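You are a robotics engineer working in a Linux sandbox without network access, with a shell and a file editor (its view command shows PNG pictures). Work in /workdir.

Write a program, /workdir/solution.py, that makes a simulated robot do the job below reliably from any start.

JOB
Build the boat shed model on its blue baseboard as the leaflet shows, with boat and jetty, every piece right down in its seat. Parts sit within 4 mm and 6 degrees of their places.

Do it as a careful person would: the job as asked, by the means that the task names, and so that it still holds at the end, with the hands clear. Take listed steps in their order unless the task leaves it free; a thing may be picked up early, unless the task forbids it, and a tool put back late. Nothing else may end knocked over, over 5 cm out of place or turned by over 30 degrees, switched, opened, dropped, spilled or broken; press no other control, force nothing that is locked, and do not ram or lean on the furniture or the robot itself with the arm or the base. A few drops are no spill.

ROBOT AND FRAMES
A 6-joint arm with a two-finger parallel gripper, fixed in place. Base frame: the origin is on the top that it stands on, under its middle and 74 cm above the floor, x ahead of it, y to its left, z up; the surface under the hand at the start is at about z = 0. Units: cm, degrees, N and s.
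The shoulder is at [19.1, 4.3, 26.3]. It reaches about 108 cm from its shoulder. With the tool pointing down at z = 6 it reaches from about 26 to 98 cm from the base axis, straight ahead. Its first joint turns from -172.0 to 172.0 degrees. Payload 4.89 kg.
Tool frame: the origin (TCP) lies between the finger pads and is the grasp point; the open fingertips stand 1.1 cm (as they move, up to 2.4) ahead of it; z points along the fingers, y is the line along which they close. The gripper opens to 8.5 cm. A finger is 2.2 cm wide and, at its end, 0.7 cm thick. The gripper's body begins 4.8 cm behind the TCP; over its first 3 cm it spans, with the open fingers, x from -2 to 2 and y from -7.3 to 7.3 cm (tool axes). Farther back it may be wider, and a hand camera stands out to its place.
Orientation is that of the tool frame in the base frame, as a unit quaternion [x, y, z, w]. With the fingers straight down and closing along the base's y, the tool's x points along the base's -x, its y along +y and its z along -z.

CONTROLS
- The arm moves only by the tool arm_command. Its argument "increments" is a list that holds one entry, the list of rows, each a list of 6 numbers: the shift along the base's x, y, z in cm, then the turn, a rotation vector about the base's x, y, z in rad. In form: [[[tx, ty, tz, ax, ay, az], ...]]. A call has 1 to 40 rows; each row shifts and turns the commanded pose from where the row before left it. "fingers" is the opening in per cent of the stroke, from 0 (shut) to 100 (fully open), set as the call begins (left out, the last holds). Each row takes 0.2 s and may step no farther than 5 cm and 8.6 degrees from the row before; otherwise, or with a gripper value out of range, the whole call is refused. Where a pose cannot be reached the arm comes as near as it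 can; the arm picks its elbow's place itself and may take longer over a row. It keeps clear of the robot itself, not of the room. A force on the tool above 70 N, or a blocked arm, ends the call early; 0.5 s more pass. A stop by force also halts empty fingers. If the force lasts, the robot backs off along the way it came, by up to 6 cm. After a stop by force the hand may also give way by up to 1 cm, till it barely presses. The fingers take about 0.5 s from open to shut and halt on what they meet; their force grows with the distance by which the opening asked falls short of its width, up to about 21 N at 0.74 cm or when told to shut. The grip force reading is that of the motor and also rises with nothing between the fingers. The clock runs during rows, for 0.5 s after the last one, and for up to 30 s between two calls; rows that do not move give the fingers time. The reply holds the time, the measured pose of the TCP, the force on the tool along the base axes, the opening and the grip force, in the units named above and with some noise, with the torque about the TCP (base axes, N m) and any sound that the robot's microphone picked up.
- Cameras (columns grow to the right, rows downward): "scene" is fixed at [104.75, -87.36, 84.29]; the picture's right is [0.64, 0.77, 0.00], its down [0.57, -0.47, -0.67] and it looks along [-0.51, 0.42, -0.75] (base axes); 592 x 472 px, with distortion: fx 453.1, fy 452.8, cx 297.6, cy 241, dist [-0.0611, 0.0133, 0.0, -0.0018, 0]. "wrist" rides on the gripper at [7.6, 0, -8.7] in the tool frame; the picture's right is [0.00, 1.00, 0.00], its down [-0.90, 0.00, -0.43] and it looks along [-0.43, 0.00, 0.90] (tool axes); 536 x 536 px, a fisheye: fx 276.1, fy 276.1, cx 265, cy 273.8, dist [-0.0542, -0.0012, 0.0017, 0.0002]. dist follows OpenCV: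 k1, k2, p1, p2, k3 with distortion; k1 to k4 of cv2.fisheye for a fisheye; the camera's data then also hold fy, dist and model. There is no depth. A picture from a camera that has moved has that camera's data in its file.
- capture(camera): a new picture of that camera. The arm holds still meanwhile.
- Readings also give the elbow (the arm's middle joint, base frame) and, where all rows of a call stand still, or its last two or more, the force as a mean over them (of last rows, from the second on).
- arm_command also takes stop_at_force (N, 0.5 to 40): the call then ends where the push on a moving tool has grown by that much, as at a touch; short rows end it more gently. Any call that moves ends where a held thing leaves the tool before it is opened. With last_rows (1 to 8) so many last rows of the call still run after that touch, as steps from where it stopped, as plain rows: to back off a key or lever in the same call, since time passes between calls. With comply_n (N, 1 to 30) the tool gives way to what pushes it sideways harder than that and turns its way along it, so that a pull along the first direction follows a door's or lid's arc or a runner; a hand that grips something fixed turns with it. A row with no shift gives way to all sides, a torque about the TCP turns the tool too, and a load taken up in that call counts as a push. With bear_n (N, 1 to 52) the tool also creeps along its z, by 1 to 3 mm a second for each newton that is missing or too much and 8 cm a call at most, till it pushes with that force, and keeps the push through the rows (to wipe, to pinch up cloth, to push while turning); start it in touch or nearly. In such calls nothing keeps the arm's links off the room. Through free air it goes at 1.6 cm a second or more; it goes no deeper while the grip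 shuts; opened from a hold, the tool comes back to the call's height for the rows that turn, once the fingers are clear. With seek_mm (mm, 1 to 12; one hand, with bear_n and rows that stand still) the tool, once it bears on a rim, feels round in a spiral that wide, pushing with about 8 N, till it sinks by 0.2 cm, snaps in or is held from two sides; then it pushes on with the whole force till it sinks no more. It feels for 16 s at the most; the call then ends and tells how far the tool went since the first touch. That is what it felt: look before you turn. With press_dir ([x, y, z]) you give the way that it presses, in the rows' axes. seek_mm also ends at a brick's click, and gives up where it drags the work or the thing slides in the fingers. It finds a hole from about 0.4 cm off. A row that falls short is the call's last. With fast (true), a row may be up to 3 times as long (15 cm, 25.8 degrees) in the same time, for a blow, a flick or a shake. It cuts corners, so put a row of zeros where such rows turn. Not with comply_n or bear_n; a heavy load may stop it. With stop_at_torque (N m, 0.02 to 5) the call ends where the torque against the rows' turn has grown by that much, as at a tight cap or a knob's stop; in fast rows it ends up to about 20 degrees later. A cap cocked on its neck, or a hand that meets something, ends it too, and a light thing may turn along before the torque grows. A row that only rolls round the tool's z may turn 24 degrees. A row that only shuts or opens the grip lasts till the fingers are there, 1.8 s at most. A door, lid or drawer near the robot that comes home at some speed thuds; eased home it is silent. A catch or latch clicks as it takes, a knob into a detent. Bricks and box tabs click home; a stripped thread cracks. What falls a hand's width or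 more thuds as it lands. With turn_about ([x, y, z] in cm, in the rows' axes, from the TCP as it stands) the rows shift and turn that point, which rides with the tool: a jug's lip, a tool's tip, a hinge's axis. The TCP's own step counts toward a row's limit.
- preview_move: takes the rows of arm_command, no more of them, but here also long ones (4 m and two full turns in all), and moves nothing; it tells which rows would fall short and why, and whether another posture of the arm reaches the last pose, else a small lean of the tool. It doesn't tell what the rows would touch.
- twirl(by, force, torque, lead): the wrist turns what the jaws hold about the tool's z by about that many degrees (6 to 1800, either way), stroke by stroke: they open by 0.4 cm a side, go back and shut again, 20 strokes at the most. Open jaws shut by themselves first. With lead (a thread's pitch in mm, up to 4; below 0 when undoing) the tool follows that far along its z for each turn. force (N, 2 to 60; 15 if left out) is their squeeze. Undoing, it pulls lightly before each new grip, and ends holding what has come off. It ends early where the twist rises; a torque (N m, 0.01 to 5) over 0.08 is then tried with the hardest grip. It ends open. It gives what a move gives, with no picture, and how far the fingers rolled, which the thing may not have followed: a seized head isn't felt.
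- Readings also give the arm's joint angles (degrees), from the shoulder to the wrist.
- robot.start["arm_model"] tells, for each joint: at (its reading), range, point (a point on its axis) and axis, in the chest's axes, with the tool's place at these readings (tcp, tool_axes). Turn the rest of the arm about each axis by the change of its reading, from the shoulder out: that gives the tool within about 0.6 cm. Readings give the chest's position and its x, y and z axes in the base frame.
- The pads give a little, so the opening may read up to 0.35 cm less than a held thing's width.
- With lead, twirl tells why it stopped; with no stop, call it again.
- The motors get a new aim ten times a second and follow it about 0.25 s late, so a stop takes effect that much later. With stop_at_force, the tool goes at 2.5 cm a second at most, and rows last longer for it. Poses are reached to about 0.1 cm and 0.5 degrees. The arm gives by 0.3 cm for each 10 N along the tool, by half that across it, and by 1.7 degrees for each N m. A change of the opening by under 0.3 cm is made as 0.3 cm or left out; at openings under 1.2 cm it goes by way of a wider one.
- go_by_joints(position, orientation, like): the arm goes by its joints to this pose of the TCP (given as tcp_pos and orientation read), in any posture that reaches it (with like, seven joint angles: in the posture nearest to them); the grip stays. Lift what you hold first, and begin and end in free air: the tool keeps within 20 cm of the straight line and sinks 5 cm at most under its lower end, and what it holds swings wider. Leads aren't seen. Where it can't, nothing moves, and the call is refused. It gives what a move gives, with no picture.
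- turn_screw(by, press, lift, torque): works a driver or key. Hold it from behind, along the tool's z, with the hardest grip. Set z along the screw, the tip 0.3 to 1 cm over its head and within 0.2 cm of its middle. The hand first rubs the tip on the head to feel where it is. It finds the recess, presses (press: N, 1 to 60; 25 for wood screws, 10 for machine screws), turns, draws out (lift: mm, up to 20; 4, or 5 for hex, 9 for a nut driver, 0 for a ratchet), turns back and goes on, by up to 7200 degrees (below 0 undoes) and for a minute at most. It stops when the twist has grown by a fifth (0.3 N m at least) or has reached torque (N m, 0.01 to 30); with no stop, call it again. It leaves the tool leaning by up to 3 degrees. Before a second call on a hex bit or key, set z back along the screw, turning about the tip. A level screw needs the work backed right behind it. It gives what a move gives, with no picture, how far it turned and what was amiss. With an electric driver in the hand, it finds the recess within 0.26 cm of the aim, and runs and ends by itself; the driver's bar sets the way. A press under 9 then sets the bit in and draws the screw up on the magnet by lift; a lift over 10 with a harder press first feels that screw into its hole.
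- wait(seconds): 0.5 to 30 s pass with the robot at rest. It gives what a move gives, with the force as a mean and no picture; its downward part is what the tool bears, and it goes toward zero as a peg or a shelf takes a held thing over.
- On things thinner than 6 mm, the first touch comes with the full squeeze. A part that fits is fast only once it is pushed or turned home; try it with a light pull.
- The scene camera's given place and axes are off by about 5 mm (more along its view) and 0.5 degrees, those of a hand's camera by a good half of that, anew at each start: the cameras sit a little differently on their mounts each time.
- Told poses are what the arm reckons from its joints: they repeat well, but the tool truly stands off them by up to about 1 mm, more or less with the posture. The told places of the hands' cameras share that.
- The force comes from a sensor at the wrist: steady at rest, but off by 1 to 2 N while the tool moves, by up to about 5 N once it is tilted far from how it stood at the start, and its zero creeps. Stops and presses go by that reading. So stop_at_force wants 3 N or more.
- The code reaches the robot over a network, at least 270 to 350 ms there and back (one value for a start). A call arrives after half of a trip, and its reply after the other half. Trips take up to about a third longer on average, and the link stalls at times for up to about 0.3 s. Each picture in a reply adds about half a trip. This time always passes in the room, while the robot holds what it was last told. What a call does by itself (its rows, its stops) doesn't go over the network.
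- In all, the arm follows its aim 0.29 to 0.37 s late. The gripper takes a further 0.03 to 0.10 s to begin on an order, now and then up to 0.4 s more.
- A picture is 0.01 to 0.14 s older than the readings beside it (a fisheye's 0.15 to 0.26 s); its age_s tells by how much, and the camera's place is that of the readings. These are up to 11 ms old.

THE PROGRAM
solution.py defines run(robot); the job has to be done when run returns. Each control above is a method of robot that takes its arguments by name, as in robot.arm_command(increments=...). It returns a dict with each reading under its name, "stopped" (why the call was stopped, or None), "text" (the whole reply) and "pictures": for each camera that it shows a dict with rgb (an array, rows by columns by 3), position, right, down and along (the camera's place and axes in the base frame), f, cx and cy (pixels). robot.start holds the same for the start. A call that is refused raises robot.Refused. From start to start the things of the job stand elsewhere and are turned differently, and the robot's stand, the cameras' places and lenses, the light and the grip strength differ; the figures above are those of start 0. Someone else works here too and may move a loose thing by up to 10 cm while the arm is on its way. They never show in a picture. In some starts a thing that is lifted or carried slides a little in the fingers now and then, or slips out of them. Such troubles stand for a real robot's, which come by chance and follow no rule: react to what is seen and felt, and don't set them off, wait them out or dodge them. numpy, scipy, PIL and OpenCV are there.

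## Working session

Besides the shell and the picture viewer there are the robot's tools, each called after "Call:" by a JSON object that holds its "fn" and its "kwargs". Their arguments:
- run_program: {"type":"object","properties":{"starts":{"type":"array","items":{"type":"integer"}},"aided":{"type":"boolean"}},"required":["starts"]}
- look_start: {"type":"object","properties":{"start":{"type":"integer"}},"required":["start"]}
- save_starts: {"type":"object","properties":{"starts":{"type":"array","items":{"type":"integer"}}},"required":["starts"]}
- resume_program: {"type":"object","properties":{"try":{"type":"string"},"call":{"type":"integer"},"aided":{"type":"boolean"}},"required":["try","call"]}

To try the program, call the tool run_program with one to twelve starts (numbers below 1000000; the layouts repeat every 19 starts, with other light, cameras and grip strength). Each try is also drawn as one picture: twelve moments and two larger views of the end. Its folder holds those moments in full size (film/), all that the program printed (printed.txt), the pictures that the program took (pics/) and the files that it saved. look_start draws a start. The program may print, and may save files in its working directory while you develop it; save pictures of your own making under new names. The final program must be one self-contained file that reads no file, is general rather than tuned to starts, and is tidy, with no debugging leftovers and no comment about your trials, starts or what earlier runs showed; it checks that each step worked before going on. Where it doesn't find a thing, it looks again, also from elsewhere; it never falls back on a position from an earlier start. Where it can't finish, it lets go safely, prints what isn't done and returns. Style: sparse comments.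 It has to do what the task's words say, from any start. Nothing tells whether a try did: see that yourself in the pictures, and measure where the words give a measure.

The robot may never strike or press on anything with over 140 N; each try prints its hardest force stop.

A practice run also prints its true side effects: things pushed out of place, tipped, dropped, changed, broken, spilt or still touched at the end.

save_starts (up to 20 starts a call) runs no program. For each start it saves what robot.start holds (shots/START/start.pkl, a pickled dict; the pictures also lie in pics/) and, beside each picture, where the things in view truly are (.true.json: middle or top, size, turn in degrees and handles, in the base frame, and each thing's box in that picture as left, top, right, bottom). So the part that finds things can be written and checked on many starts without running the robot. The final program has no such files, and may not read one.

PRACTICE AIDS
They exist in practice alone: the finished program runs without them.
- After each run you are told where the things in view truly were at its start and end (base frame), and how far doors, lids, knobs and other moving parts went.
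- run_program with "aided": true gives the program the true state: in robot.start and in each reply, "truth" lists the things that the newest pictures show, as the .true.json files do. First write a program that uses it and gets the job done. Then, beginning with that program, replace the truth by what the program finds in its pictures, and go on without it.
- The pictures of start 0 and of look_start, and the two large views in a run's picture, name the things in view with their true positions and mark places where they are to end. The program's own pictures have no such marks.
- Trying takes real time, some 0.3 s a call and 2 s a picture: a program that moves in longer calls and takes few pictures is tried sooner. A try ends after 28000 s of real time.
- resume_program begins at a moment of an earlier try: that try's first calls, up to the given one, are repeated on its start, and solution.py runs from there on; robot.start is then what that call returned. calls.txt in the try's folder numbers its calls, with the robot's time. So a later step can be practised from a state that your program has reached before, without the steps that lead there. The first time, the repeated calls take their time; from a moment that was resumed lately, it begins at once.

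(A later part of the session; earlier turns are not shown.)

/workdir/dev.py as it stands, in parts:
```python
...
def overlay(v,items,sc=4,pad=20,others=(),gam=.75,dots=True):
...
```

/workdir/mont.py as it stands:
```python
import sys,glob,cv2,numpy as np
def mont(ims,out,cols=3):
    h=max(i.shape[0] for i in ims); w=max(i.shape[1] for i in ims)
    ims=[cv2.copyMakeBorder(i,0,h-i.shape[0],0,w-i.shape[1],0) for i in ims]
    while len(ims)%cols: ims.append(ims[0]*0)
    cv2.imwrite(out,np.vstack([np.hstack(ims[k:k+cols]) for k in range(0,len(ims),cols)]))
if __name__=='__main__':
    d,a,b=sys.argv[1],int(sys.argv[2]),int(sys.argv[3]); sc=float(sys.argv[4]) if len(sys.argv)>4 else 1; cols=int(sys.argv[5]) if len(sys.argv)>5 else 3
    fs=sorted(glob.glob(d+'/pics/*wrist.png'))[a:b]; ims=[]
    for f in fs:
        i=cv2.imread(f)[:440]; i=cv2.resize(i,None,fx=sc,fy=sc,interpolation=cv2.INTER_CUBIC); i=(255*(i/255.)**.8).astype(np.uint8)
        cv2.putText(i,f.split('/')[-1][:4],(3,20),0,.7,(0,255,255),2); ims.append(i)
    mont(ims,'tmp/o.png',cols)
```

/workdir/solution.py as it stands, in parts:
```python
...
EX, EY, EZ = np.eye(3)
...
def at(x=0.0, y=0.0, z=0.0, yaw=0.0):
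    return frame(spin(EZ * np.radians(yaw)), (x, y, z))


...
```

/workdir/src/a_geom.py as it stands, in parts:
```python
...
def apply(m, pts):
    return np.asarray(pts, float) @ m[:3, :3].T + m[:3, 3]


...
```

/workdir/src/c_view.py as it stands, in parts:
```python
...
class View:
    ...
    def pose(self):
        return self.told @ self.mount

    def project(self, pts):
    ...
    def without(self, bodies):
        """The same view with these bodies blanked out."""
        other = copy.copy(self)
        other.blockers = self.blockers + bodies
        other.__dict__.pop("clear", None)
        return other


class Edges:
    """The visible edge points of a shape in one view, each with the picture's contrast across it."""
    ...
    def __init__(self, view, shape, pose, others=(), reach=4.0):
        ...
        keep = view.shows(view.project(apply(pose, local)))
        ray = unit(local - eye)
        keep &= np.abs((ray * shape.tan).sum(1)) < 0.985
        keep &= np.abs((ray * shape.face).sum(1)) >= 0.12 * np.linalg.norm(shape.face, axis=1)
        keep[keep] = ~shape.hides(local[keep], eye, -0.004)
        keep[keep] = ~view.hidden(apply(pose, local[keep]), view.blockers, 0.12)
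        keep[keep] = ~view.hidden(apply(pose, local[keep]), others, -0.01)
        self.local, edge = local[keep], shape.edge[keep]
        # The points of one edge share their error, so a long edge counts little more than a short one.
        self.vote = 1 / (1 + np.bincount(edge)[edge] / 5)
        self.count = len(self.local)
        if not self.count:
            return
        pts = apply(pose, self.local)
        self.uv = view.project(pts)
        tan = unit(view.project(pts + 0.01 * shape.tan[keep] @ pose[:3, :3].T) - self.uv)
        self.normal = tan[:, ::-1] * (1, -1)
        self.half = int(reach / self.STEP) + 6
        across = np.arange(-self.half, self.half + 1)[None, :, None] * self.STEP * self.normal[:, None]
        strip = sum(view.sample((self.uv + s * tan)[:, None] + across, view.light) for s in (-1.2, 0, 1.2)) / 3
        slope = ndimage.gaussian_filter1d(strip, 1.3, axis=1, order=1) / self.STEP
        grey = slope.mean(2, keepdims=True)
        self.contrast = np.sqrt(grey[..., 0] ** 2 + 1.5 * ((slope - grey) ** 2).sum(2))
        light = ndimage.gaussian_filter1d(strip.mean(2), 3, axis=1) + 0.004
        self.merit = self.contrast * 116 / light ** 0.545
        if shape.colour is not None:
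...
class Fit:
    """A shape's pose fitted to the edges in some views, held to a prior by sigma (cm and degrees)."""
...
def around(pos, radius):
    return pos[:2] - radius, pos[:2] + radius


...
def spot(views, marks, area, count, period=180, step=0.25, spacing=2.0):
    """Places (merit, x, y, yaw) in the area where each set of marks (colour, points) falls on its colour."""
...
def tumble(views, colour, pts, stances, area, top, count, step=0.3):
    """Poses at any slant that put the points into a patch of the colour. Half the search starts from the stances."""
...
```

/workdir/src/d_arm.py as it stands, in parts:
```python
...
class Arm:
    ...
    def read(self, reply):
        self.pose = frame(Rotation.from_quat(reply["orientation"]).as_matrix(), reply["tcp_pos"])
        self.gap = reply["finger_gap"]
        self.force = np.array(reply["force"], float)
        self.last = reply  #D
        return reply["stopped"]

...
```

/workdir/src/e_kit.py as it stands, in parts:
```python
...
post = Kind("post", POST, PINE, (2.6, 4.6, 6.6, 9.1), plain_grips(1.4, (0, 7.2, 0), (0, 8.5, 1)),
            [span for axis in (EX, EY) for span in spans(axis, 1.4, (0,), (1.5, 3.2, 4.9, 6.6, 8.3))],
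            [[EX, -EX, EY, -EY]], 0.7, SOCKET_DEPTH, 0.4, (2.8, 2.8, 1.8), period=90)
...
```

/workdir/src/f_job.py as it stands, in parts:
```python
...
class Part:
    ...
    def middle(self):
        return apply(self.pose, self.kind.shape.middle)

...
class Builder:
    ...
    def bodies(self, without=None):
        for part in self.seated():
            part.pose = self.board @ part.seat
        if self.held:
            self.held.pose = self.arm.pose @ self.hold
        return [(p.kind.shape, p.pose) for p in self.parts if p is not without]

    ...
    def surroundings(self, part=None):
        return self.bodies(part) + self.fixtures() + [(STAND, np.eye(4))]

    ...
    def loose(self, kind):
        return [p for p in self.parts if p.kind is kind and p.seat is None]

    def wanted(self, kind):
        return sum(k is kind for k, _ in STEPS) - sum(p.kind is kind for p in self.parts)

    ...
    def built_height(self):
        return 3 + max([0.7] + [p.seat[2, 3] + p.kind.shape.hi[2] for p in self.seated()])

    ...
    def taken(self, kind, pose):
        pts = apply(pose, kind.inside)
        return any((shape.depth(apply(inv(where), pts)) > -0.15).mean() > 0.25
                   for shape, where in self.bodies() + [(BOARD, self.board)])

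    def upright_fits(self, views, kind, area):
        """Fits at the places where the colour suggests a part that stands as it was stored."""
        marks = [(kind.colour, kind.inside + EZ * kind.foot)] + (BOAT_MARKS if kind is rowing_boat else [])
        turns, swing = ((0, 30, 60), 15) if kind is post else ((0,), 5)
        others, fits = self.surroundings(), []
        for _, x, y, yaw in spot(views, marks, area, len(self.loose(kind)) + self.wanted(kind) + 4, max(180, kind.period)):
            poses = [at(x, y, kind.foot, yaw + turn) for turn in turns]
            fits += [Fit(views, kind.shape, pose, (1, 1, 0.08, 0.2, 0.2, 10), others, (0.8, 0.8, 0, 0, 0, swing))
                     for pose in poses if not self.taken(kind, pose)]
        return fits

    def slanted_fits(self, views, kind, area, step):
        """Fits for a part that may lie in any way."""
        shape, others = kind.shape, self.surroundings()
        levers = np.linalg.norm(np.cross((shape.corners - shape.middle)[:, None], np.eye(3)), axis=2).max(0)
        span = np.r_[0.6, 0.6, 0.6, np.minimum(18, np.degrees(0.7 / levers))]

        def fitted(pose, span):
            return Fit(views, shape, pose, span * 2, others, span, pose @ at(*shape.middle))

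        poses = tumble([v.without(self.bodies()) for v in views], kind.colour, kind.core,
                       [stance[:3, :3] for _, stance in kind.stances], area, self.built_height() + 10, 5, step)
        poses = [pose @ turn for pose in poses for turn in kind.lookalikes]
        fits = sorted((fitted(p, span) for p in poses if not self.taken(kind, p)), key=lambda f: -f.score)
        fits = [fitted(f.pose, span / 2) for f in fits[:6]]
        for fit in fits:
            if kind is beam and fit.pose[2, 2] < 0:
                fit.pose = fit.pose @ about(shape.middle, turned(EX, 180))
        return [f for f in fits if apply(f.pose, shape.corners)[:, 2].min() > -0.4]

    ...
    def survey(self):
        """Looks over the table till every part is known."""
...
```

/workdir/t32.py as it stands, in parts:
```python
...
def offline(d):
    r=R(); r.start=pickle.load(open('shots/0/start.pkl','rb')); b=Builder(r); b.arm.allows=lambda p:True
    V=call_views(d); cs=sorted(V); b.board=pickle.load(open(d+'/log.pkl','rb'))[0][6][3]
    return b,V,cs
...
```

```bash
cd /workdir; sed -n 330,640p src/f_job.py; cat build.sh; cat exp/dbg.py exp/e8.py; cat t32.py t33.py; cat dev.py
```

```text
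                    cost += 3 * (not direct) + self.rng.uniform(0, 0.4) * max(0, self.setbacks - 1)
                    found.append(Plan(cost, turn, grip, gap, direct))

    def plans(self, part, seat):
        kind = part.kind
        yield from self.ranked(part, seat, kind.grips, kind.turns[:max(1, len(kind.turns) // 2)])
        yield from self.ranked(part, seat, kind.odd_grips(tuple(part.pose[2, :3].round(2))), kind.turns[:1])

    def plan(self, part, seat):
        arm = self.arm
        for plan in itertools.islice(self.plans(part, seat), 24):
            tool = part.pose @ plan.turn @ plan.grip.tool
            above = arm.drawn_in(shifted(tool, EZ * 12 + arm.outward(tool[:3, 3]) * 8))
            if arm.allows(arm.path(arm.pose, above, 20, 45) + [backed(tool, 4), backed(tool, -0.2)]):
                return plan

    def clear_of(self, part, tool):
        """The tool drawn back along its axis till the fingers are off the part."""
        while part.kind.shape.depth(apply(inv(part.pose) @ tool, hand_skin(0.0))).max() > -1.3:
            tool = backed(tool, 0.3)
        return tool

    def hovers(self, part, tool, gap, lowest):
        """Poses over a grip from which the camera sees the part."""
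        room, near, out = self.room(), self.clear_of(part, tool), self.arm.outward(tool[:3, 3])
        for rise in np.arange(max(0.3, lowest - near[2, 3]), 30):
            pose = self.arm.drawn_in(shifted(near, EZ * rise))
            if room.admits(pose, gap, 0.8):
                break
        return [pose] + [self.arm.drawn_in(shifted(pose, out * far)) for far in (3, 6)]

    def hook(self, tip, swing, turn):
        """The least leaning pose that brings the open hand's outer fingertip to a place just over the table."""
        out = self.arm.outward(tip)
        toward = apply(at(yaw=swing), out)
        for lean in range(0, 50, 2):
            pose = leaning((tip[0], tip[1], 1.4 + np.sin(np.radians(lean))), toward, lean, heading(toward) + turn)
            outer = np.sign(pose[:3, 1] @ out)
            pose = pose @ turned(EX, -6 * outer) @ at(0, -4.6 * outer, -tip_ahead(8.5))
            if self.arm.reaches(pose):
                return pose

    def strokes(self, part):
        """Hand poses for drawing a part inward by its far side, the best stroke first."""
        full, rest = self.room(), self.room(part)
        outline, found = apply(part.pose, part.kind.shape.skin) * (1, 1, 0), []
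        side = part.pose[:3, 1] * np.sign(part.pose[:3, 1] @ self.arm.outward(part.middle))
        for x, swing, turn in itertools.product((0, -1.5, 1.5, -3, 3, -4, 4), (-30, 30, -45, 45, -60, 60), (0, 180)):
            for far in np.arange(2.0, 4.6, 0.25):
                tip = apply(part.pose, (x, 0, 0)) + side * far
                first = self.hook(tip, swing, turn)
                if first is None or full.admits(first, 8.5, 0.2, above=0.1):
                    break
            else:
                continue
            way, poses = -unit(side * 10 + part.pose[:3, 0] * x), []
            for pull in np.arange(0, 8 - abs(x) / 2, 0.5):
                pose = self.hook(tip + way * pull, swing, turn)
                if pose is None or not rest.admits(pose, 8.5, 0.4, above=0.1) or rest.height(outline + way * pull, 2.0).any():
                    break
                poses.append(pose)
            if len(poses) > 6:
                found.append((abs(x) - len(poses) / 2 - tilt_of(poses[0]) / 5, poses))
                log('stroke',x,swing,turn,far,len(poses),180-tilt_of(poses[0]),180-tilt_of(poses[-1]),self.arm.posture(poses[0]).round(),found[-1][0])  #D
        return [poses for _, poses in sorted(found, key=lambda f: f[0])]

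    def rake(self, part):
        """Draws a part that lies too far out for a grip toward the robot."""
        arm = self.arm
        self.refit(part, self.look_from(part.middle, 16, 150))
        strokes = self.strokes(part)
        if not strokes:
            raise Failed(f"the {part.kind.name} lies where the hand cannot take it")
        first, *rest = strokes[0]
        log('rake', first, rest[-1], len(rest))  #D
        self.travel(arm.drawn_in(shifted(first, EZ * 3)), gap=8.5)
        if not arm.go(first, 0.4, stop_at_force=6):
            arm.follow(rest, stop_at_force=8)
            arm.slide(unit(first[:3, 3] - rest[-1][:3, 3]) * 0.6, 0.3)
        self.lose(part, "was drawn nearer")

    def pick(self, part, plan):
        arm, (_, turn, grip, gap, direct) = self.arm, plan
        log('plan', part.kind.name, grip.desc, gap, direct)  #D
        for lowest in (self.built_height() + 4, 0):
            goals = self.hovers(part, part.pose @ turn @ grip.tool, max(gap, 6.0), lowest)
            if lowest or apart(goals[0], arm.pose)[0] > 3:
                self.travel(*goals, gap=max(gap, 6.0))
                self.refit(part, arm.look())
        tool = part.pose @ turn @ grip.tool
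        near = self.clear_of(part, tool)
        self.checked(arm.go(arm.drawn_in(raised(near, max(near[2, 3], arm.pose[2, 3]))), gap=gap, rest=3))
        if arm.follow(arm.path(arm.pose, near, 0.5) + arm.path(near, tool, 0.5), stop_at_force=6):
            arm.go(near, 0.5)
            self.lose(part, "could not be reached without touching something")
        hold = inv(arm.pose) @ part.pose @ turn
        arm.grip(0)
        log('gripped', arm.gap, arm.force, inv(grip.tool) @ inv(hold))  #D
        if abs(arm.gap - grip.width) > 0.4:
            arm.grip(gap)
            arm.go(near, 0.5)
            self.lose(part, "was missed by the fingers")
        across = hold[:3, :3] @ grip.axis
        turn = swing(across, EY * np.sign(across[1]))
        squared = about(EZ * (tip_ahead(grip.width) - 1), turn) @ hold
        self.held, self.width, tilt = part, arm.gap, tilt_of(part.pose)
        self.hold = self.gripped = shifted(squared, -EY * apply(squared, grip.centre)[1])
        self.checked(arm.go(arm.drawn_in(shifted(arm.aim, (part.pose[:3, 2] if tilt < 20 else EZ) * 3.0)), 0.5))
        if tilt > 2 or apart(turn, np.eye(4))[1] > 3:
            self.measure_hold([self.hold, hold])

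    # -------- carrying and setting down

    def pads(self):
        """The place between the pads, with y across them and z as near to straight down as that allows."""
        tool = self.arm.pose @ at(z=tip_ahead(self.width) - 1)
        return tool @ turned(EY, np.degrees(np.arctan2(-tool[2, 0], -tool[2, 2])))

    def measure_hold(self, guesses):
        """Finds how the part sits in the fingers when it may have shifted or turned in any way."""
        part, view, pads = self.held, self.arm.look(), self.pads()
        fits = [Fit([view], part.kind.shape, self.arm.pose @ guess, (0.3, 0.2, 0.4, 3, 4, 3), self.surroundings(part),
                    (0.5, 0.4, 0.8, 6, 8, 4), pads) for guess in guesses]
        fit = max(fits, key=lambda f: f.score)
        for f in fits: log('  measured', offset(pads, f.pose @ inv(part.pose) @ pads) * (1, 1, 1, 57, 57, 57), f.score, f.count)  #D
        if fit.score > 0.5:
            self.hold = self.gripped = inv(self.arm.pose) @ fit.pose

    def check_hold(self, view):
        """Follows the part as it slides down or swings between the pads."""
        part, pads, pose = self.held, self.pads(), self.arm.pose @ self.gripped
        steady, swung = (Fit([view], part.kind.shape, pose, (0.05, 0.08, 0.5, 0.15, pitch, 0.15),
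                             self.surroundings(part), (0, 0.15, 1.0, 0, span, 0), pads) for pitch, span in ((0.35, 0), (4, 10)))
        for f in steady, swung: log('  hold', offset(pads, f.pose @ inv(pose) @ pads) * (1, 1, 1, 57, 57, 57), f.score, f.count, f.support[[0, 2, 4]])  #D
        fit = swung if swung.score > steady.score and swung.support[4] > steady.support[4] + 0.2 else steady
        if fit.score > 0.5:
            self.hold = inv(self.arm.pose) @ fit.pose
            if fit is swung or apart(fit.pose, pose)[0] > 0.3:
                self.gripped = self.hold
                log('SLID')  #D

    def release(self):
        arm, part = self.arm, self.held
        self.bodies()
        arm.grip(self.width + 0.9)
        self.held = None
        arm.slide((self.clear_of(part, arm.aim) - arm.aim)[:3, 3], 0.6, rest=2)

    def places(self, seat):
        """Poses on the bare table in which the hand can leave its part, the best for a new grip first."""
        part, room = self.held, self.room()
        kind, found = part.kind, []
        for (rank, stance), (x, y) in itertools.product(kind.stances, self.table.spots):
            if len(found) > 15 or found and found[0][1] < rank:
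                break
            for yaw in range(0, 360, 30):
                pose = at(x, y, 0, yaw) @ stance
                outline, tool = apply(pose, kind.shape.skin), shifted(pose @ inv(self.hold), EZ * 0.5)
                if self.opening(room, tool, self.width) and self.table.bare(outline) and not room.height(outline, 4).any():
                    onward = next(self.plans(Part(kind, pose), seat), None)
                    found.append(((onward.cost if onward else 99) + abs(self.arm.posture(tool)[2]) / 200, rank, pose))
        log('places', [(round(c, 1), r) for c, r, _ in found])  #D
        return [pose for _, _, pose in sorted(found, key=lambda f: f[0])]

    def set_down(self, seat):
        """Leaves the held part on the table, as near to upright as the grip allows."""
        arm, part = self.arm, self.held
        places = self.places(seat)
        place = places[self.travel(*[shifted(p @ inv(self.hold), EZ * 3) for p in places[:8]])]
        self.measure_hold([self.hold])
        self.checked(arm.go(shifted(place @ inv(self.hold), EZ * 1.0), 0.5, stop_at_force=5))
        touched = arm.slide(-EZ * 2.2, 0.07, stop_at_force=4)
        self.check_grip()
        log('staged', inv(place) @ arm.pose @ self.hold, place, touched, arm.force)  #D
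        if not touched:
            self.table.spots = [s for s in self.table.spots if np.linalg.norm(s - place[:2, 3]) > 3]
            raise Failed(f"there is no firm place to set the {part.kind.name} down")
        self.release()
        part.pose = place

    # -------- seating

    def over(self, seat, height):
        return self.board @ at(z=height) @ seat @ inv(self.hold)

    def left(self, seat):
        """How far the held part's key points are above their places in the seat."""
        keys = self.held.kind.keys
        log('   left', (apply(inv(self.board) @ self.arm.pose @ self.hold, keys) - apply(seat, keys)).ravel(), self.arm.force)  #D
        return (apply(inv(self.board) @ self.arm.pose @ self.hold, keys) - apply(seat, keys))[:, 2]

    def observe(self):
        self.check_grip()
        view = self.arm.look()
        self.check_hold(view)
        if not self.check_board(view):
            self.board_in_doubt = True
            raise Failed("the baseboard is not where it was")

    def lower(self, seat, short, aside):
        """One try at putting the held part home; tells whether it went in."""
        arm, kind = self.arm, self.held.kind
        self.observe()
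        arm.trim(self.over(seat @ at(*aside), kind.entry + 0.25), apply(self.hold, kind.keys), 0.05)
        arm.slide(-EZ * (self.left(seat).mean() - (short or -0.8)), 0.06, stop_at_force=6)
        left = self.left(seat).mean()
        if short + 0.15 < left < kind.entry - 0.3:
            arm.slide(-EZ * (left - (short or -0.8)), 0.06, stop_at_force=9)
        self.observe()
        left = self.left(seat)
        if left.max() < short + 0.25:
            return True
        log('NOT IN')  #D
        self.checked(arm.slide(EZ * (kind.entry + 0.5 - left.min()), 0.3))

    def insert(self, step):
        arm, part = self.arm, self.held
        kind, seat = STEPS[step]
        targets = list(self.targets(self.room(), kind, self.hold, self.width, seat))
        if not targets:
            return self.set_down(seat)
        seat, short = min(targets, key=lambda t: t[1] + abs(arm.posture(self.over(t[0], 0))[2]) / 2000)
        log('insert', step, short)  #D
        self.travel(self.over(seat, max(self.built_height() - 3 - seat[2, 3], kind.entry) + 1.8))
        self.observe()
        self.checked(arm.go(raised(self.over(seat, 0), arm.pose[2, 3])))
        self.checked(arm.go(self.over(seat, kind.entry + 0.5), 0.4, stop_at_force=5))
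        for aside in ((0, 0), (0, 0), (0.14, 0), (-0.14, 0), (0, 0.14), (0, -0.14)):
            if self.lower(seat, short, aside):
                break
        else:
            self.model_in_doubt = True
            raise Failed(f"the {kind.name} would not go into its seat")
        self.release()
        part.step, part.seat = step, seat
        view = arm.look()
        if not (self.check_board(view) and self.sits(part, [view], (0.05, 0.05, 0.5, 0.3, 1, 0.5))):
            self.model_in_doubt = True

    def sits(self, part, views, sigma):
        """Whether the views show the part right down in its seat, as far as they show it."""
        seat, shape = self.board @ part.seat, part.kind.shape
        fit = Fit(views, shape, seat, sigma, self.surroundings(part), np.multiply(sigma, 1.6))
        off = np.linalg.norm(apply(fit.pose, part.kind.keys) - apply(seat, part.kind.keys), axis=1).max()
        log('  sits', part.kind.name, inv(seat) @ fit.pose, fit.score, fit.count, off)  #D
        return fit.count < 40 or fit.score > 0.45 and off < 0.3

    def inspect(self):
        """Checks every seated part from four sides."""
        views = self.look_around(self.board[:3, 3], self.built_height() + 9)
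        if not any(map(self.check_board, views)):
            self.board_in_doubt = True
            raise Failed("the baseboard is not where it was")
        for part in self.seated()[::-1]:
            if not self.sits(part, views, (0.3, 0.3, 0.5, 1.5, 1.5, 1.5)):
                self.lose(part, "is not down in its seat")
        self.model_in_doubt = False

    def advance(self):
        """Does the next thing that the job needs."""
        if self.board_in_doubt:
            return self.regain_board()
        if self.held and self.model_in_doubt:
            return self.set_down(STEPS[self.steps_left()[0]][1])
        if self.missing:
            return self.regain(self.missing[-1])
        if self.model_in_doubt:
            return self.inspect()
        step = self.steps_left()[0]
        kind, seat = STEPS[step]
        if self.held:
            return self.insert(step) if self.direct else self.set_down(seat)
        if not self.loose(kind):
            self.survey()
        if not self.loose(kind):
            raise NotFound(f"no {kind.name} was found")
        parts = sorted(self.loose(kind), key=lambda p: (tilt_of(p.pose) < 2, np.linalg.norm(p.middle - self.board[:3, 3])))
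        for part in parts:
            plan = self.plan(part, seat)
            if plan:
                self.direct = plan.direct
                return self.pick(part, plan)
        self.rake(parts[0])

    def build(self):
        self.calibrate()
        self.survey()
        fewest = len(STEPS)
        for _ in range(250):
            if not (self.steps_left() or self.model_in_doubt):
                return
            try:
                self.advance()
            except Failed as failure:
                log('TROUBLE', failure)  #D
                self.setbacks += 1
                if self.setbacks > 10:
                    raise
                self.rise()
            if len(self.steps_left()) < fewest:
                fewest, self.setbacks = len(self.steps_left()), 0
                self.model_in_doubt |= not fewest
        raise Failed("it took too many moves")
#!/bin/bash
# ./build.sh [exp files] : dev build with logging ; ./build.sh final : stripped build
cd /workdir
if [ "$1" = final ]; then cat src/*.py | grep -v '#D$' > solution.py; else cat src/*.py exp/dbg.py $@ > solution.py; fi
python3 -m py_compile solution.py


import time as _time
np.set_printoptions(precision=2,suppress=True,linewidth=200)
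_t0=_time.time(); _logf=open('log.txt','w'); _arm=[]
def desc(m): return '[%.2f %.2f %.2f | yaw %.1f tilt %.1f %.1f]'%(*m[:3,3],yaw_of(m),*np.degrees(m[:2,2]))
def log(*a):
    a=[('%.2f'%x if isinstance(x,(float,np.floating)) else desc(x) if isinstance(x,np.ndarray) and x.shape==(4,4) else x) for x in a]
    print('%4.0f'%(_time.time()-_t0),'#%d'%_calls[0],*a,file=_logf,flush=True)
_calls=[0]
class Counted:
    def __init__(s,r): s.r=r; s.start=r.start; s.Refused=r.Refused; s.truth=r.start.get('truth')
    def __getattr__(s,n):
        def f(**k):
            _calls[0]+=1; o=getattr(s.r,n)(**k)
            if 'truth' in o and n=='capture': s.truth=o['truth']
            return o
        return f


import pickle,traceback
def near(a,p): return [(t['centre'],t['yaw'],t['tilt'],t['foot_top_z']) for t in a.robot.truth or [] if p.kind.name.replace('purlin','roof beam') in t['name'] and np.linalg.norm((t['centre']-p.middle)[:2])<14]
def debug_drop(b):
    a=b.arm; p=b.missing[-1]; log('DROP at',p.pose,'home',p.home); print('DROP',p.kind.name,_calls[0],desc(inv(p.home)@p.pose))
_regain=Builder.regain; _survey=Builder.survey
def regain(b,p):
    def stop():
        log('NOT FOUND',near(b.arm,p)); raise SystemError('not found')
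    b.survey=stop
    _regain(b,p); log('REGAINED',b.parts[-1].pose,near(b.arm,p)); del b.survey
Builder.regain=regain
Builder.debug_drop=debug_drop
def run(robot):
    robot=Counted(robot); b=Builder(robot); a=b.arm; L=[]
    look=a.look
    def look2():
        v=look(); L.append((a.pose,a.gap,b.hold if b.held else None,b.board))
        if b.held and robot.truth:
            b.bodies(); m=b.held.middle
            ts=[t for t in robot.truth if b.held.kind.name.replace('purlin','roof beam') in t['name'] and np.linalg.norm(t['centre']-m)<4]
            for t in ts[:1]: log('  truth-est',(t['centre']-m)@a.pose[:3,:3],'tilt',t['tilt'],tilt_of(b.held.pose))
        return v
    a.look=look2
    try:
        b.build(); print('ALL DONE')
    except Exception as e: print('STOPPED',repr(e)); log(traceback.format_exc())
    pickle.dump((L,a.mount,b.board),open('log.pkl','wb'))
from dev import *
import time,re
NAMES={k.name:k for k in KINDS}
class R: pass
def offline(d):
    r=R(); r.start=pickle.load(open('shots/0/start.pkl','rb')); b=Builder(r); b.arm.allows=lambda p:True
    V=call_views(d); cs=sorted(V); b.board=pickle.load(open(d+'/log.pkl','rb'))[0][6][3]
    return b,V,cs
if __name__=='__main__':
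  _log=log
  def log(*a):
    if a[0]=='  cand': cands.append(a)
    if a[0]=='found': cands[-1]=cands[-1]+('F',)
  import dev; dev.log=log
  for r in sys.argv[1:]:
    b,V,cs=offline('runs/'+r); it=iter(cs[5:]); cands=[]
    b.look_from=lambda *a: V[next(it)]
    t=time.time()
    try: b.survey()
    except StopIteration: pass
    print(r,'%.0fs'%(time.time()-t),'next',next(it),[k.name for k in KINDS if b.wanted(k)])
    print('  '+' '.join('%s%s %.2f/%.2f'%('' if c[-1]=='F' else '**',c[1][:3],c[3],c[7]) for c in cands).replace('0.','.'))
from t32 import *
import dev; dev.log=lambda *a:0
b,V,cs=offline('runs/015_start22'); it=iter(cs[5:]); b.look_from=lambda *a: V[next(it)]; b.survey()
views=[V[c] for c in cs[5:12]]; ims=[]
for p in (b.loose(post)[-1],b.loose(roof_purlin)[0]):
    oth=b.surroundings(p); o=''
    for v in views:
        e=Edges(v,p.kind.shape,p.pose,oth)
        if e.count>20:
            f=Fit([v],p.kind.shape,p.pose,(.01,)*6,oth); o+=' %.0fcm %.2f/%d'%(np.linalg.norm(v.pose[:3,3]-p.middle),f.score,f.count)
            im=overlay(v,[(p.kind.shape,p.pose)],380,10,oth); ims.append(im)
    print(o)
mont(ims,'tmp/o.png',4)
import json,glob,pickle,sys,os
src="".join(open(f).read() for f in sorted(glob.glob("/workdir/src/*.py")))
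log=lambda *a: print(*[("%.2f"%x if isinstance(x,(float,np.floating)) else desc(x) if isinstance(x,np.ndarray) and x.shape==(4,4) else x) for x in a])
exec(compile(src,'core','exec'))
np.set_printoptions(precision=3,suppress=True,linewidth=160)
from mont import mont
def pic(png):
    p=json.load(open(png[:-4]+'.json')); p['rgb']=cv2.imread(png)[:,:,::-1].copy(); return p
def overlay(v,items,sc=4,pad=20,others=(),gam=.75,dots=True):
    es=[Edges(v,s,p,others) for s,p in items]; es=[e for e in es if e.count]
    uv=np.vstack([e.uv for e in es]); lo=np.maximum(uv.min(0)-pad,0).astype(int); hi=np.minimum(uv.max(0)+pad,v.size).astype(int)
    im=v.img[lo[1]:hi[1],lo[0]:hi[0],::-1]; im=(255*(im/255)**gam).astype(np.uint8)
    if sc>20: sc=sc/max(im.shape[:2])
    im=cv2.resize(im,None,fx=sc,fy=sc,interpolation=cv2.INTER_CUBIC)
    for e in es if dots else ():
        f,w=e.peaks(np.zeros(e.count),1.5)
        for u,ff,ww in zip(e.uv,f,w):
            q=((u-lo+.5)*sc-.5)*16
            cv2.circle(im,(int(q[0]),int(q[1])),20,(0,255,0) if (ww>.2 and abs(ff)<.8) else (255,0,255),-1,cv2.LINE_AA,4)
    return im
def desc(m): return 'pos %s yaw %.2f tilt %s'%(np.round(m[:3,3],3),yaw_of(m),np.round(np.degrees(m[:2,2]),2))
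def gridded(v,F,xr,yr,res,step=1,gam=.75):
    xs=np.arange(xr[0],xr[1],res); ys=np.arange(yr[1],yr[0],-res)
    P=apply(F,np.stack(np.broadcast_arrays(xs[None,:],ys[:,None],0.),-1)); uv=v.project(P).astype(np.float32)
    im=cv2.remap(v.img,uv[...,0],uv[...,1],cv2.INTER_CUBIC).clip(0,255)[:,:,::-1]; im=(255*(im/255.)**gam).astype(np.uint8).copy()
    for x in np.arange(np.ceil(xr[0]),xr[1],step):
        for y in np.arange(np.ceil(yr[0]),yr[1],step):
            cv2.circle(im,(int(round((x-xr[0])/res)),int(round((yr[1]-y)/res))),1,(0,0,255) if (x%5 or y%5) else (0,255,255),-1)
        cv2.putText(im,'%g'%x,(int((x-xr[0])/res)-8,12),0,.4,(255,255,255),1)
    for y in np.arange(np.ceil(yr[0]),yr[1],step): cv2.putText(im,'%g'%y,(2,int((yr[1]-y)/res)+4),0,.4,(255,255,255),1)
    return im
XZ=frame(np.array([[1,0,0],[0,0,-1],[0,1,0.]]))
def load_views(d,recal=True):
    log,mount,board=pickle.load(open(d+'/log.pkl','rb'))[:3]
    fs=sorted(glob.glob(d+'/pics/*wrist.png'))[1:]
    vs=[]
    for f,(p,g,*more) in zip(fs,log):
        v=View(pic(f),mount,[(hand_shape(round(g,1)),p)]); v.tool=p; v.more=more; v.name=f[-13:-10]; vs.append(v)
    if recal and len(log[0])>3 and os.path.exists(d+"/log.txt"):
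        mount[:]=np.eye(4); calibrate(vs[1:5],BOARD,log[1][3],mount)
    return vs,board
def call_views(d):
    vs,board=load_views(d)
    calls=[int(l.split()[0]) for l in open(d+'/calls.txt') if 'capture' in l]
    allp=sorted(glob.glob(d+'/pics/*.png'))[2:]
    m={f[-13:-10]:c for c,f in zip(calls,allp) if f.endswith('wrist.png')}
    return {m[v.name]:v for v in vs}
```

```bash
cd /workdir; python3 - <<'E'
import re
s=open('src/c_view.py').read()
s=s.replace("""        self.vote = 1 / (1 + np.bincount(edge)[edge] / 5)
""","""        self.vote = 1 / (1 + np.bincount(edge)[edge] / 5) / (1 + (np.linalg.norm(self.local - eye, axis=1) / 42) ** 6)
""")
open('src/c_view.py','w').write(s)
E
time python3 t32.py 015_start19 015_start21 015_start22 015_start35
```

```text
015_start19 13s next 63 []
  tru .85/1.42 tru .77/1.29 tru .74/1.24 bea .89/1.48 bea .82/1.36 pur .92/1.53 pur .63/1.05 **pur .57/.95 **pur .57/.95 doo .79/1.31 win .79/1.31 win .73/1.22 pos .76/1.27 pos .75/1.25 pos .72/1.20 pos .71/1.18 pos .69/1.14 jet .70/1.17 boa .96/1.59 pur .70/1.17 pos .64/1.06
015_start21 13s next 63 []
  tru .82/1.37 tru .79/1.32 tru .75/1.25 bea .90/1.49 bea .78/1.31 pur .67/1.11 **pur .59/.98 **pur .50/.84 **pur .59/.98 **pur .50/.84 doo .75/1.26 win .78/1.30 win .74/1.23 pos .72/1.19 pos .71/1.18 pos .71/1.18 pos .71/1.18 pos .70/1.17 jet .86/1.44 boa .76/1.27 pur .81/1.35 pur .62/1.03 pos .67/1.12
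015_start22 11s next 65 []
  tru .83/1.38 tru .80/1.33 tru .75/1.26 bea .84/1.40 bea .80/1.33 pur .61/1.01 **pur .53/.88 **pur .46/.77 **pur .53/.88 **pur .46/.77 doo .66/1.10 win .80/1.33 win .78/1.31 pos .70/1.17 pos .69/1.16 pos .68/1.14 pos .68/1.13 pos .66/1.10 pos .65/1.08 jet .71/1.18 boa .70/1.17 pur .87/1.44 pur .73/1.21
015_start35 12s next 64 []
  tru .84/1.40 tru .81/1.35 tru .74/1.23 bea .89/1.48 bea .88/1.47 pur .77/1.28 pur .67/1.12 pur .61/1.02 doo .76/1.27 win .77/1.29 win .76/1.26 pos .75/1.24 pos .74/1.23 pos .72/1.21 pos .72/1.20 pos .69/1.15 jet .86/1.43 boa .91/1.52 pos .68/1.13
real	0m55.352s
user	1m19.021s
sys	0m1.166s
```

```bash
cd /workdir; cat > t33.py <<'E'
from t32 import *
import dev; dev.log=lambda *a:0
b,V,cs=offline('runs/015_start22'); it=iter(cs[5:]); b.look_from=lambda *a: V[next(it)]; b.survey()
views=[V[c] for c in cs[5:12]]; ims=[]
for p in (b.loose(post)[-1],b.loose(roof_purlin)[0],b.loose(roof_purlin)[2]):
    oth=b.surroundings(p); o=''
    for v in sorted(views,key=lambda v:np.linalg.norm(v.pose[:3,3]-p.middle))[:3]:
        e=Edges(v,p.kind.shape,p.pose,oth)
        if e.count>20:
            f=Fit([v],p.kind.shape,p.pose,(.01,)*6,oth); o+=' %.0fcm %.2f/%d'%(np.linalg.norm(v.pose[:3,3]-p.middle),f.score,f.count)
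            im=overlay(v,[(p.kind.shape,p.pose)],480,10,oth); ims.append(im)
    print(o,p.middle)
mont(ims,'tmp/o.png',3)
E
python3 t33.py
```

```text
 31cm 0.92/164 32cm 0.64/243 38cm 0.86/242 [ 45.902 -68.34    6.217]
 36cm 0.50/306 37cm 0.92/313 47cm 0.44/300 [ 22.452 -20.23    1.014]
 40cm 0.51/351 40cm 0.43/241 51cm 0.51/351 [ 27.803 -10.248   1.069]
```

View /workdir/tmp/o.png

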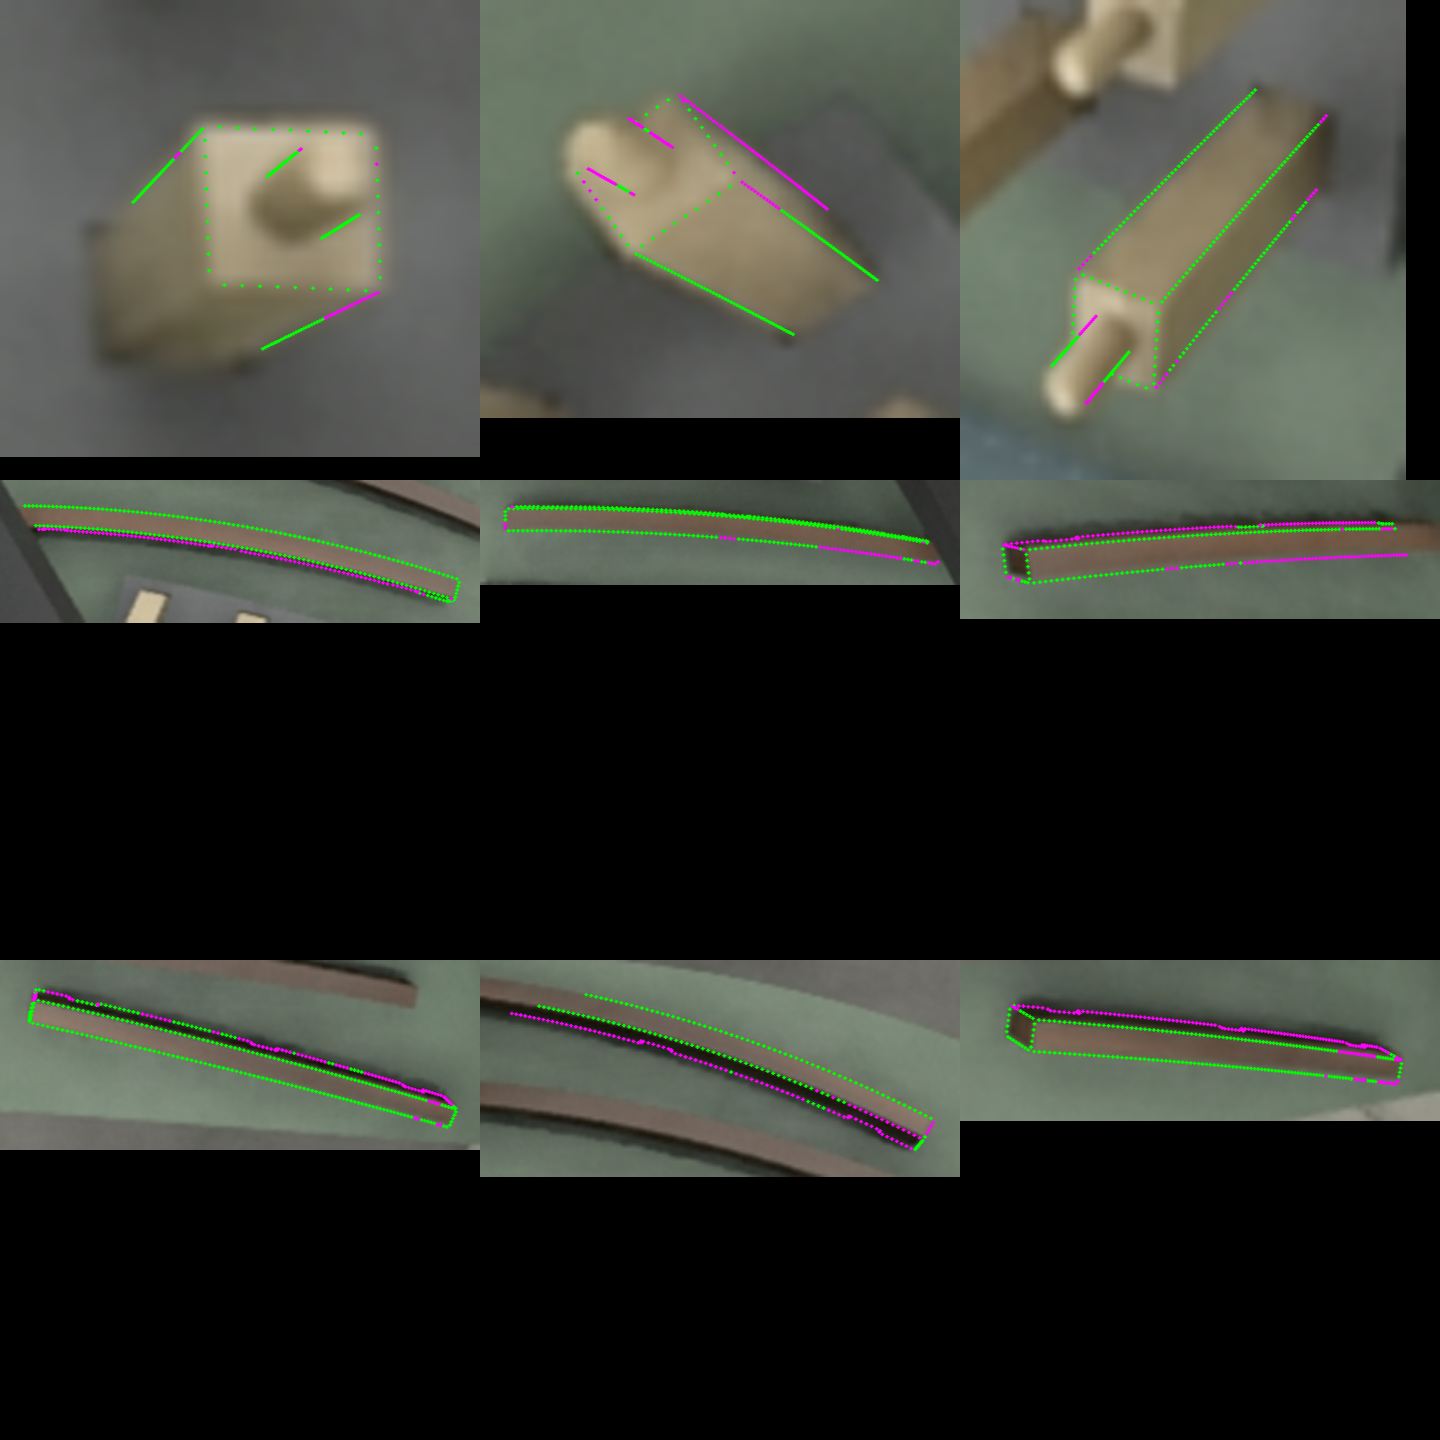

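```bash
cd /workdir; python3 - <<'E'
s=open('src/c_view.py').read()
old=s[s.index("        # The points of one edge share"):s.index("        self.uv = view.project(pts)\n        tan =")]
new='''        self.count = len(self.local)
        if not self.count:
            return
        pts = apply(pose, self.local)
        # The points of one edge share their error, far ones blur together and low ones merge with their shadow.
        self.vote = np.where(pts[:, 2] < 0.5, 0.15, 1) / (1 + np.bincount(edge)[edge] / 5)
        self.vote /= 1 + (np.linalg.norm(self.local - eye, axis=1) / 42) ** 6
'''
s=s.replace(old,new)
open('src/c_view.py','w').write(s)
E
time python3 t32.py 015_start19 015_start21 015_start22 015_start35 015_start20 015_start28 015_start29 015_start31
```

```text
015_start19 12s next 63 []
  tru .87/1.45 tru .79/1.32 tru .76/1.27 bea .91/1.51 bea .90/1.51 pur .93/1.55 pur .81/1.35 pur .75/1.24 doo .82/1.37 win .83/1.39 win .74/1.24 pos .81/1.34 pos .80/1.34 pos .79/1.31 pos .78/1.31 pos .76/1.27 jet .71/1.19 boa .96/1.60 pos .71/1.19
015_start21 12s next 63 []
  tru .84/1.39 tru .80/1.33 tru .77/1.28 bea .92/1.53 bea .90/1.50 pur .83/1.38 pur .73/1.22 pur .72/1.20 doo .75/1.25 win .78/1.30 win .73/1.22 pos .79/1.31 pos .77/1.29 pos .77/1.28 pos .74/1.24 pos .71/1.18 jet .88/1.46 boa .83/1.39 pos .73/1.22
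015_start22 10s next 41 []
  tru .84/1.41 tru .81/1.35 tru .77/1.28 bea .88/1.47 bea .87/1.45 pur .79/1.32 pur .76/1.27 pur .75/1.25 doo .66/1.10 win .80/1.33 win .79/1.31 pos .70/1.16 pos .69/1.16 pos .69/1.14 pos .68/1.13 pos .66/1.11 pos .64/1.07 jet .72/1.19 boa .79/1.32
015_start35 12s next 64 []
  tru .86/1.43 tru .82/1.37 tru .75/1.25 bea .94/1.56 bea .91/1.52 pur .90/1.50 pur .86/1.43 pur .80/1.33 doo .80/1.34 win .82/1.37 win .76/1.27 pos .80/1.34 pos .80/1.33 pos .80/1.33 pos .78/1.29 pos .75/1.25 jet .87/1.46 boa .94/1.57 pos .76/1.26
015_start20 12s next 64 []
  tru .87/1.45 tru .81/1.34 tru .79/1.32 bea .93/1.54 bea .92/1.53 pur .93/1.54 pur .87/1.44 pur .72/1.20 doo .81/1.35 win .83/1.39 win .80/1.33 pos .84/1.40 pos .83/1.39 pos .83/1.38 pos .82/1.36 pos .78/1.30 jet .85/1.42 boa .97/1.62 pos .77/1.28
015_start28 12s next 65 []
  tru .88/1.46 tru .81/1.35 tru .76/1.27 bea .93/1.55 bea .91/1.52 pur .85/1.37 pur .85/1.41 pur .85/1.41 doo .78/1.31 win .76/1.27 win .76/1.26 pos .83/1.38 pos .82/1.37 pos .78/1.31 pos .76/1.27 pos .71/1.18 jet .84/1.39 boa .88/1.47 pos .81/1.34
015_start29 13s next 64 []
  tru .86/1.43 tru .79/1.31 tru .77/1.28 bea .91/1.52 bea .90/1.51 pur .82/1.36 pur .78/1.29 doo .76/1.27 win .80/1.33 win .73/1.22 pos .83/1.39 pos .81/1.36 pos .79/1.32 pos .77/1.29 pos .75/1.26 jet .89/1.48 boa .87/1.45 pur .86/1.44 pos .75/1.24Traceback (most recent call last):
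  File "/workdir/t32.py", line 21, in <module>
    print(r,'%.0fs'%(time.time()-t),'next',next(it),[k.name for k in KINDS if b.wanted(k)])
                                           ~~~~^^^^
StopIteration

real	1m57.088s
user	2m50.041s
sys	0m1.568s
```

```bash
cd /workdir; cat > t34.py <<'E'
from t32 import *
import dev; dev.log=lambda *a:0
for r in ('015_start20','015_start35'):
    b,V,cs=offline('runs/'+r); it=iter(cs[5:]); b.look_from=lambda *a: V[next(it)]; b.survey()
    views=[V[c] for c in cs[5:12]]
    print([p.middle[:2].round(1).tolist() for p in b.loose(post)],[p.middle[:2].round(1).tolist() for p in b.loose(roof_truss)])
    print(np.array(spot(views,[(post.colour,post.inside+EZ*.4)],around(b.board[:3,3],62),14)))
    print(post.inside)
E
python3 t34.py
```

```text
[[52.6, -74.9], [52.7, -68.2], [56.0, -71.6], [49.3, -71.6], [49.4, -64.9], [46.0, -68.3]] [[19.5, -34.9], [11.7, -27.1], [15.6, -31.0]]
[[  0.884  52.599 -68.134   0.   ]
 [  0.875  12.599 -27.134   0.   ]
 [  0.871  16.349 -30.634   0.   ]
 [  0.857  14.599 -32.134   0.   ]
 [  0.857  55.849 -71.384   0.   ]
 [  0.84   49.349 -65.134   0.   ]
 [  0.816  49.349 -71.384   0.   ]
 [  0.802  52.849 -74.634   0.   ]
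 [  0.797  11.349 -28.634   0.   ]
 [  0.795  18.599 -35.634   0.   ]
 [  0.784  14.099 -26.384   0.   ]
 [  0.779  20.849 -33.384   0.   ]
 [  0.732  13.599 -33.884   0.   ]
 [  0.697  17.849 -29.384   0.   ]]
[[ 0.   0.   2.6]
 [-0.5 -0.5  9.1]
 [ 0.5  0.5  6.6]
 [-0.5 -0.5  4.6]
 [ 0.5  0.5  4.6]
 [-0.5 -0.5  6.6]
 [ 0.5  0.5  9.1]
 [ 0.5 -0.5  4.6]
 [-0.5  0.5  4.6]
 [ 0.5 -0.5  6.6]
 [-0.5  0.5  6.6]
 [ 0.5 -0.5  9.1]
 [-0.5  0.5  9.1]]
[[52.6, -75.0], [49.3, -71.7], [56.0, -71.6], [52.7, -68.3], [49.4, -65.0], [46.0, -68.4]] [[19.5, -35.1], [15.6, -31.2], [11.7, -27.3]]
[[  0.921  52.759 -68.2     0.   ]
 [  0.894  16.509 -30.45    0.   ]
 [  0.875  12.509 -27.45    0.   ]
 [  0.853  55.759 -71.45    0.   ]
 [  0.841  49.509 -71.45    0.   ]
 [  0.835  14.759 -32.2     0.   ]
 [  0.833  49.509 -65.2     0.   ]
 [  0.81   21.009 -33.45    0.   ]
 [  0.806  52.509 -75.2     0.   ]
 [  0.791  11.259 -28.95    0.   ]
 [  0.787  18.759 -35.7     0.   ]
 [  0.774  14.009 -26.7     0.   ]
 [  0.733  17.259 -36.7     0.   ]
 [  0.718  13.259 -33.7     0.   ]]
[[ 0.   0.   2.6]
 [-0.5 -0.5  9.1]
 [ 0.5  0.5  6.6]
 [-0.5 -0.5  4.6]
 [ 0.5  0.5  4.6]
 [-0.5 -0.5  6.6]
 [ 0.5  0.5  9.1]
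 [ 0.5 -0.5  4.6]
 [-0.5  0.5  4.6]
 [ 0.5 -0.5  6.6]
 [-0.5  0.5  6.6]
 [ 0.5 -0.5  9.1]
 [-0.5  0.5  9.1]]
```

```bash
cd /workdir; python3 - <<'E'
s=open('src/f_job.py').read()
old=s[s.index("        turns, swing = ((0, 30, 60)"):s.index("    def slanted_fits")]
new='''        turns, play = ((0, 30, 60), 15) if kind is post else ((0,), 5)
        others, fits = self.surroundings(), []
        for _, x, y, yaw in spot(self.rest_of(views), marks, area, self.wanted(kind) + 4, max(180, kind.period)):
            poses = [at(x, y, kind.foot, yaw + turn) for turn in turns]
            fits += [Fit(views, kind.shape, pose, (1, 1, 0.08, 0.2, 0.2, 10), others, (0.8, 0.8, 0, 0, 0, play))
                     for pose in poses if not self.taken(kind, pose)]
        return fits

'''
s=s.replace(old,new)
s=s.replace("""        poses = tumble([v.without(self.bodies()) for v in views], kind.colour, kind.core,
                       [stance[:3, :3] for _, stance in kind.stances], area, self.built_height() + 10, 5, step)
""","""        stances = [stance[:3, :3] for _, stance in kind.stances]
        poses = tumble(self.rest_of(views), kind.colour, kind.core, stances, area, self.built_height() + 10, 5, step)
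""")
s=s.replace("""    def upright_fits(""","""    def rest_of(self, views):
        return [view.without(self.bodies()) for view in views]

    def upright_fits(""")
open('src/f_job.py','w').write(s)
E
time python3 t32.py 015_start19 015_start21 015_start22 015_start35 015_start20 015_start28 015_start29; grep -c capture runs/015_start31/calls.txt
```

```text
015_start19 12s next 41 []
  tru .87/1.45 tru .79/1.32 tru .76/1.27 bea .91/1.51 bea .90/1.51 pur .93/1.55 pur .81/1.35 pur .75/1.24 doo .82/1.37 win .83/1.39 win .74/1.24 pos .81/1.35 pos .81/1.34 pos .80/1.34 pos .79/1.32 pos .78/1.31 pos .76/1.27 jet .71/1.19 boa .96/1.60
015_start21 13s next 41 []
  tru .84/1.39 tru .80/1.33 tru .77/1.28 bea .92/1.53 bea .90/1.50 pur .83/1.38 pur .73/1.22 pur .72/1.20 doo .75/1.25 win .78/1.30 win .73/1.22 pos .79/1.31 pos .78/1.30 pos .77/1.29 pos .74/1.24 pos .73/1.21 pos .71/1.18 jet .88/1.46 boa .84/1.39
015_start22 12s next 41 []
  tru .84/1.41 tru .81/1.35 tru .77/1.28 bea .88/1.47 bea .87/1.45 pur .79/1.32 pur .76/1.27 pur .75/1.25 doo .66/1.10 win .80/1.33 win .79/1.31 pos .70/1.16 pos .69/1.16 pos .69/1.14 pos .68/1.13 pos .66/1.11 pos .64/1.07 jet .72/1.19 boa .79/1.32
015_start35 12s next 41 []
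  tru .86/1.43 tru .82/1.37 tru .75/1.25 bea .94/1.56 bea .91/1.52 pur .90/1.50 pur .86/1.43 pur .80/1.33 doo .80/1.34 win .82/1.37 win .76/1.27 pos .81/1.34 pos .80/1.33 pos .80/1.33 pos .78/1.29 pos .77/1.28 pos .75/1.25 jet .87/1.46 boa .94/1.57
015_start20 12s next 41 []
  tru .87/1.45 tru .81/1.34 tru .79/1.32 bea .93/1.54 bea .92/1.53 pur .93/1.54 pur .87/1.44 pur .72/1.20 doo .81/1.35 win .83/1.39 win .79/1.32 pos .84/1.40 pos .83/1.39 pos .83/1.38 pos .82/1.36 pos .79/1.31 pos .78/1.30 jet .85/1.42 boa .97/1.62
015_start28 11s next 41 []
  tru .88/1.46 tru .81/1.35 tru .76/1.27 bea .93/1.55 bea .91/1.52 pur .85/1.37 pur .85/1.41 pur .85/1.41 doo .78/1.31 win .76/1.27 win .76/1.26 pos .83/1.38 pos .82/1.37 pos .79/1.31 pos .78/1.31 pos .76/1.27 pos .71/1.18 jet .84/1.39 boa .88/1.47
015_start29 14s next 64 []
  tru .86/1.43 tru .79/1.31 tru .77/1.28 bea .91/1.52 bea .90/1.51 pur .82/1.36 pur .78/1.29 **pur .52/.87 **pur .52/.87 doo .76/1.27 win .80/1.33 win .73/1.22 pos .83/1.39 pos .81/1.36 pos .79/1.32 pos .79/1.32 pos .77/1.29 pos .75/1.26 jet .89/1.48 boa .87/1.45 pur .86/1.44
24
real	1m37.282s
user	2m21.361s
sys	0m1.081s
```

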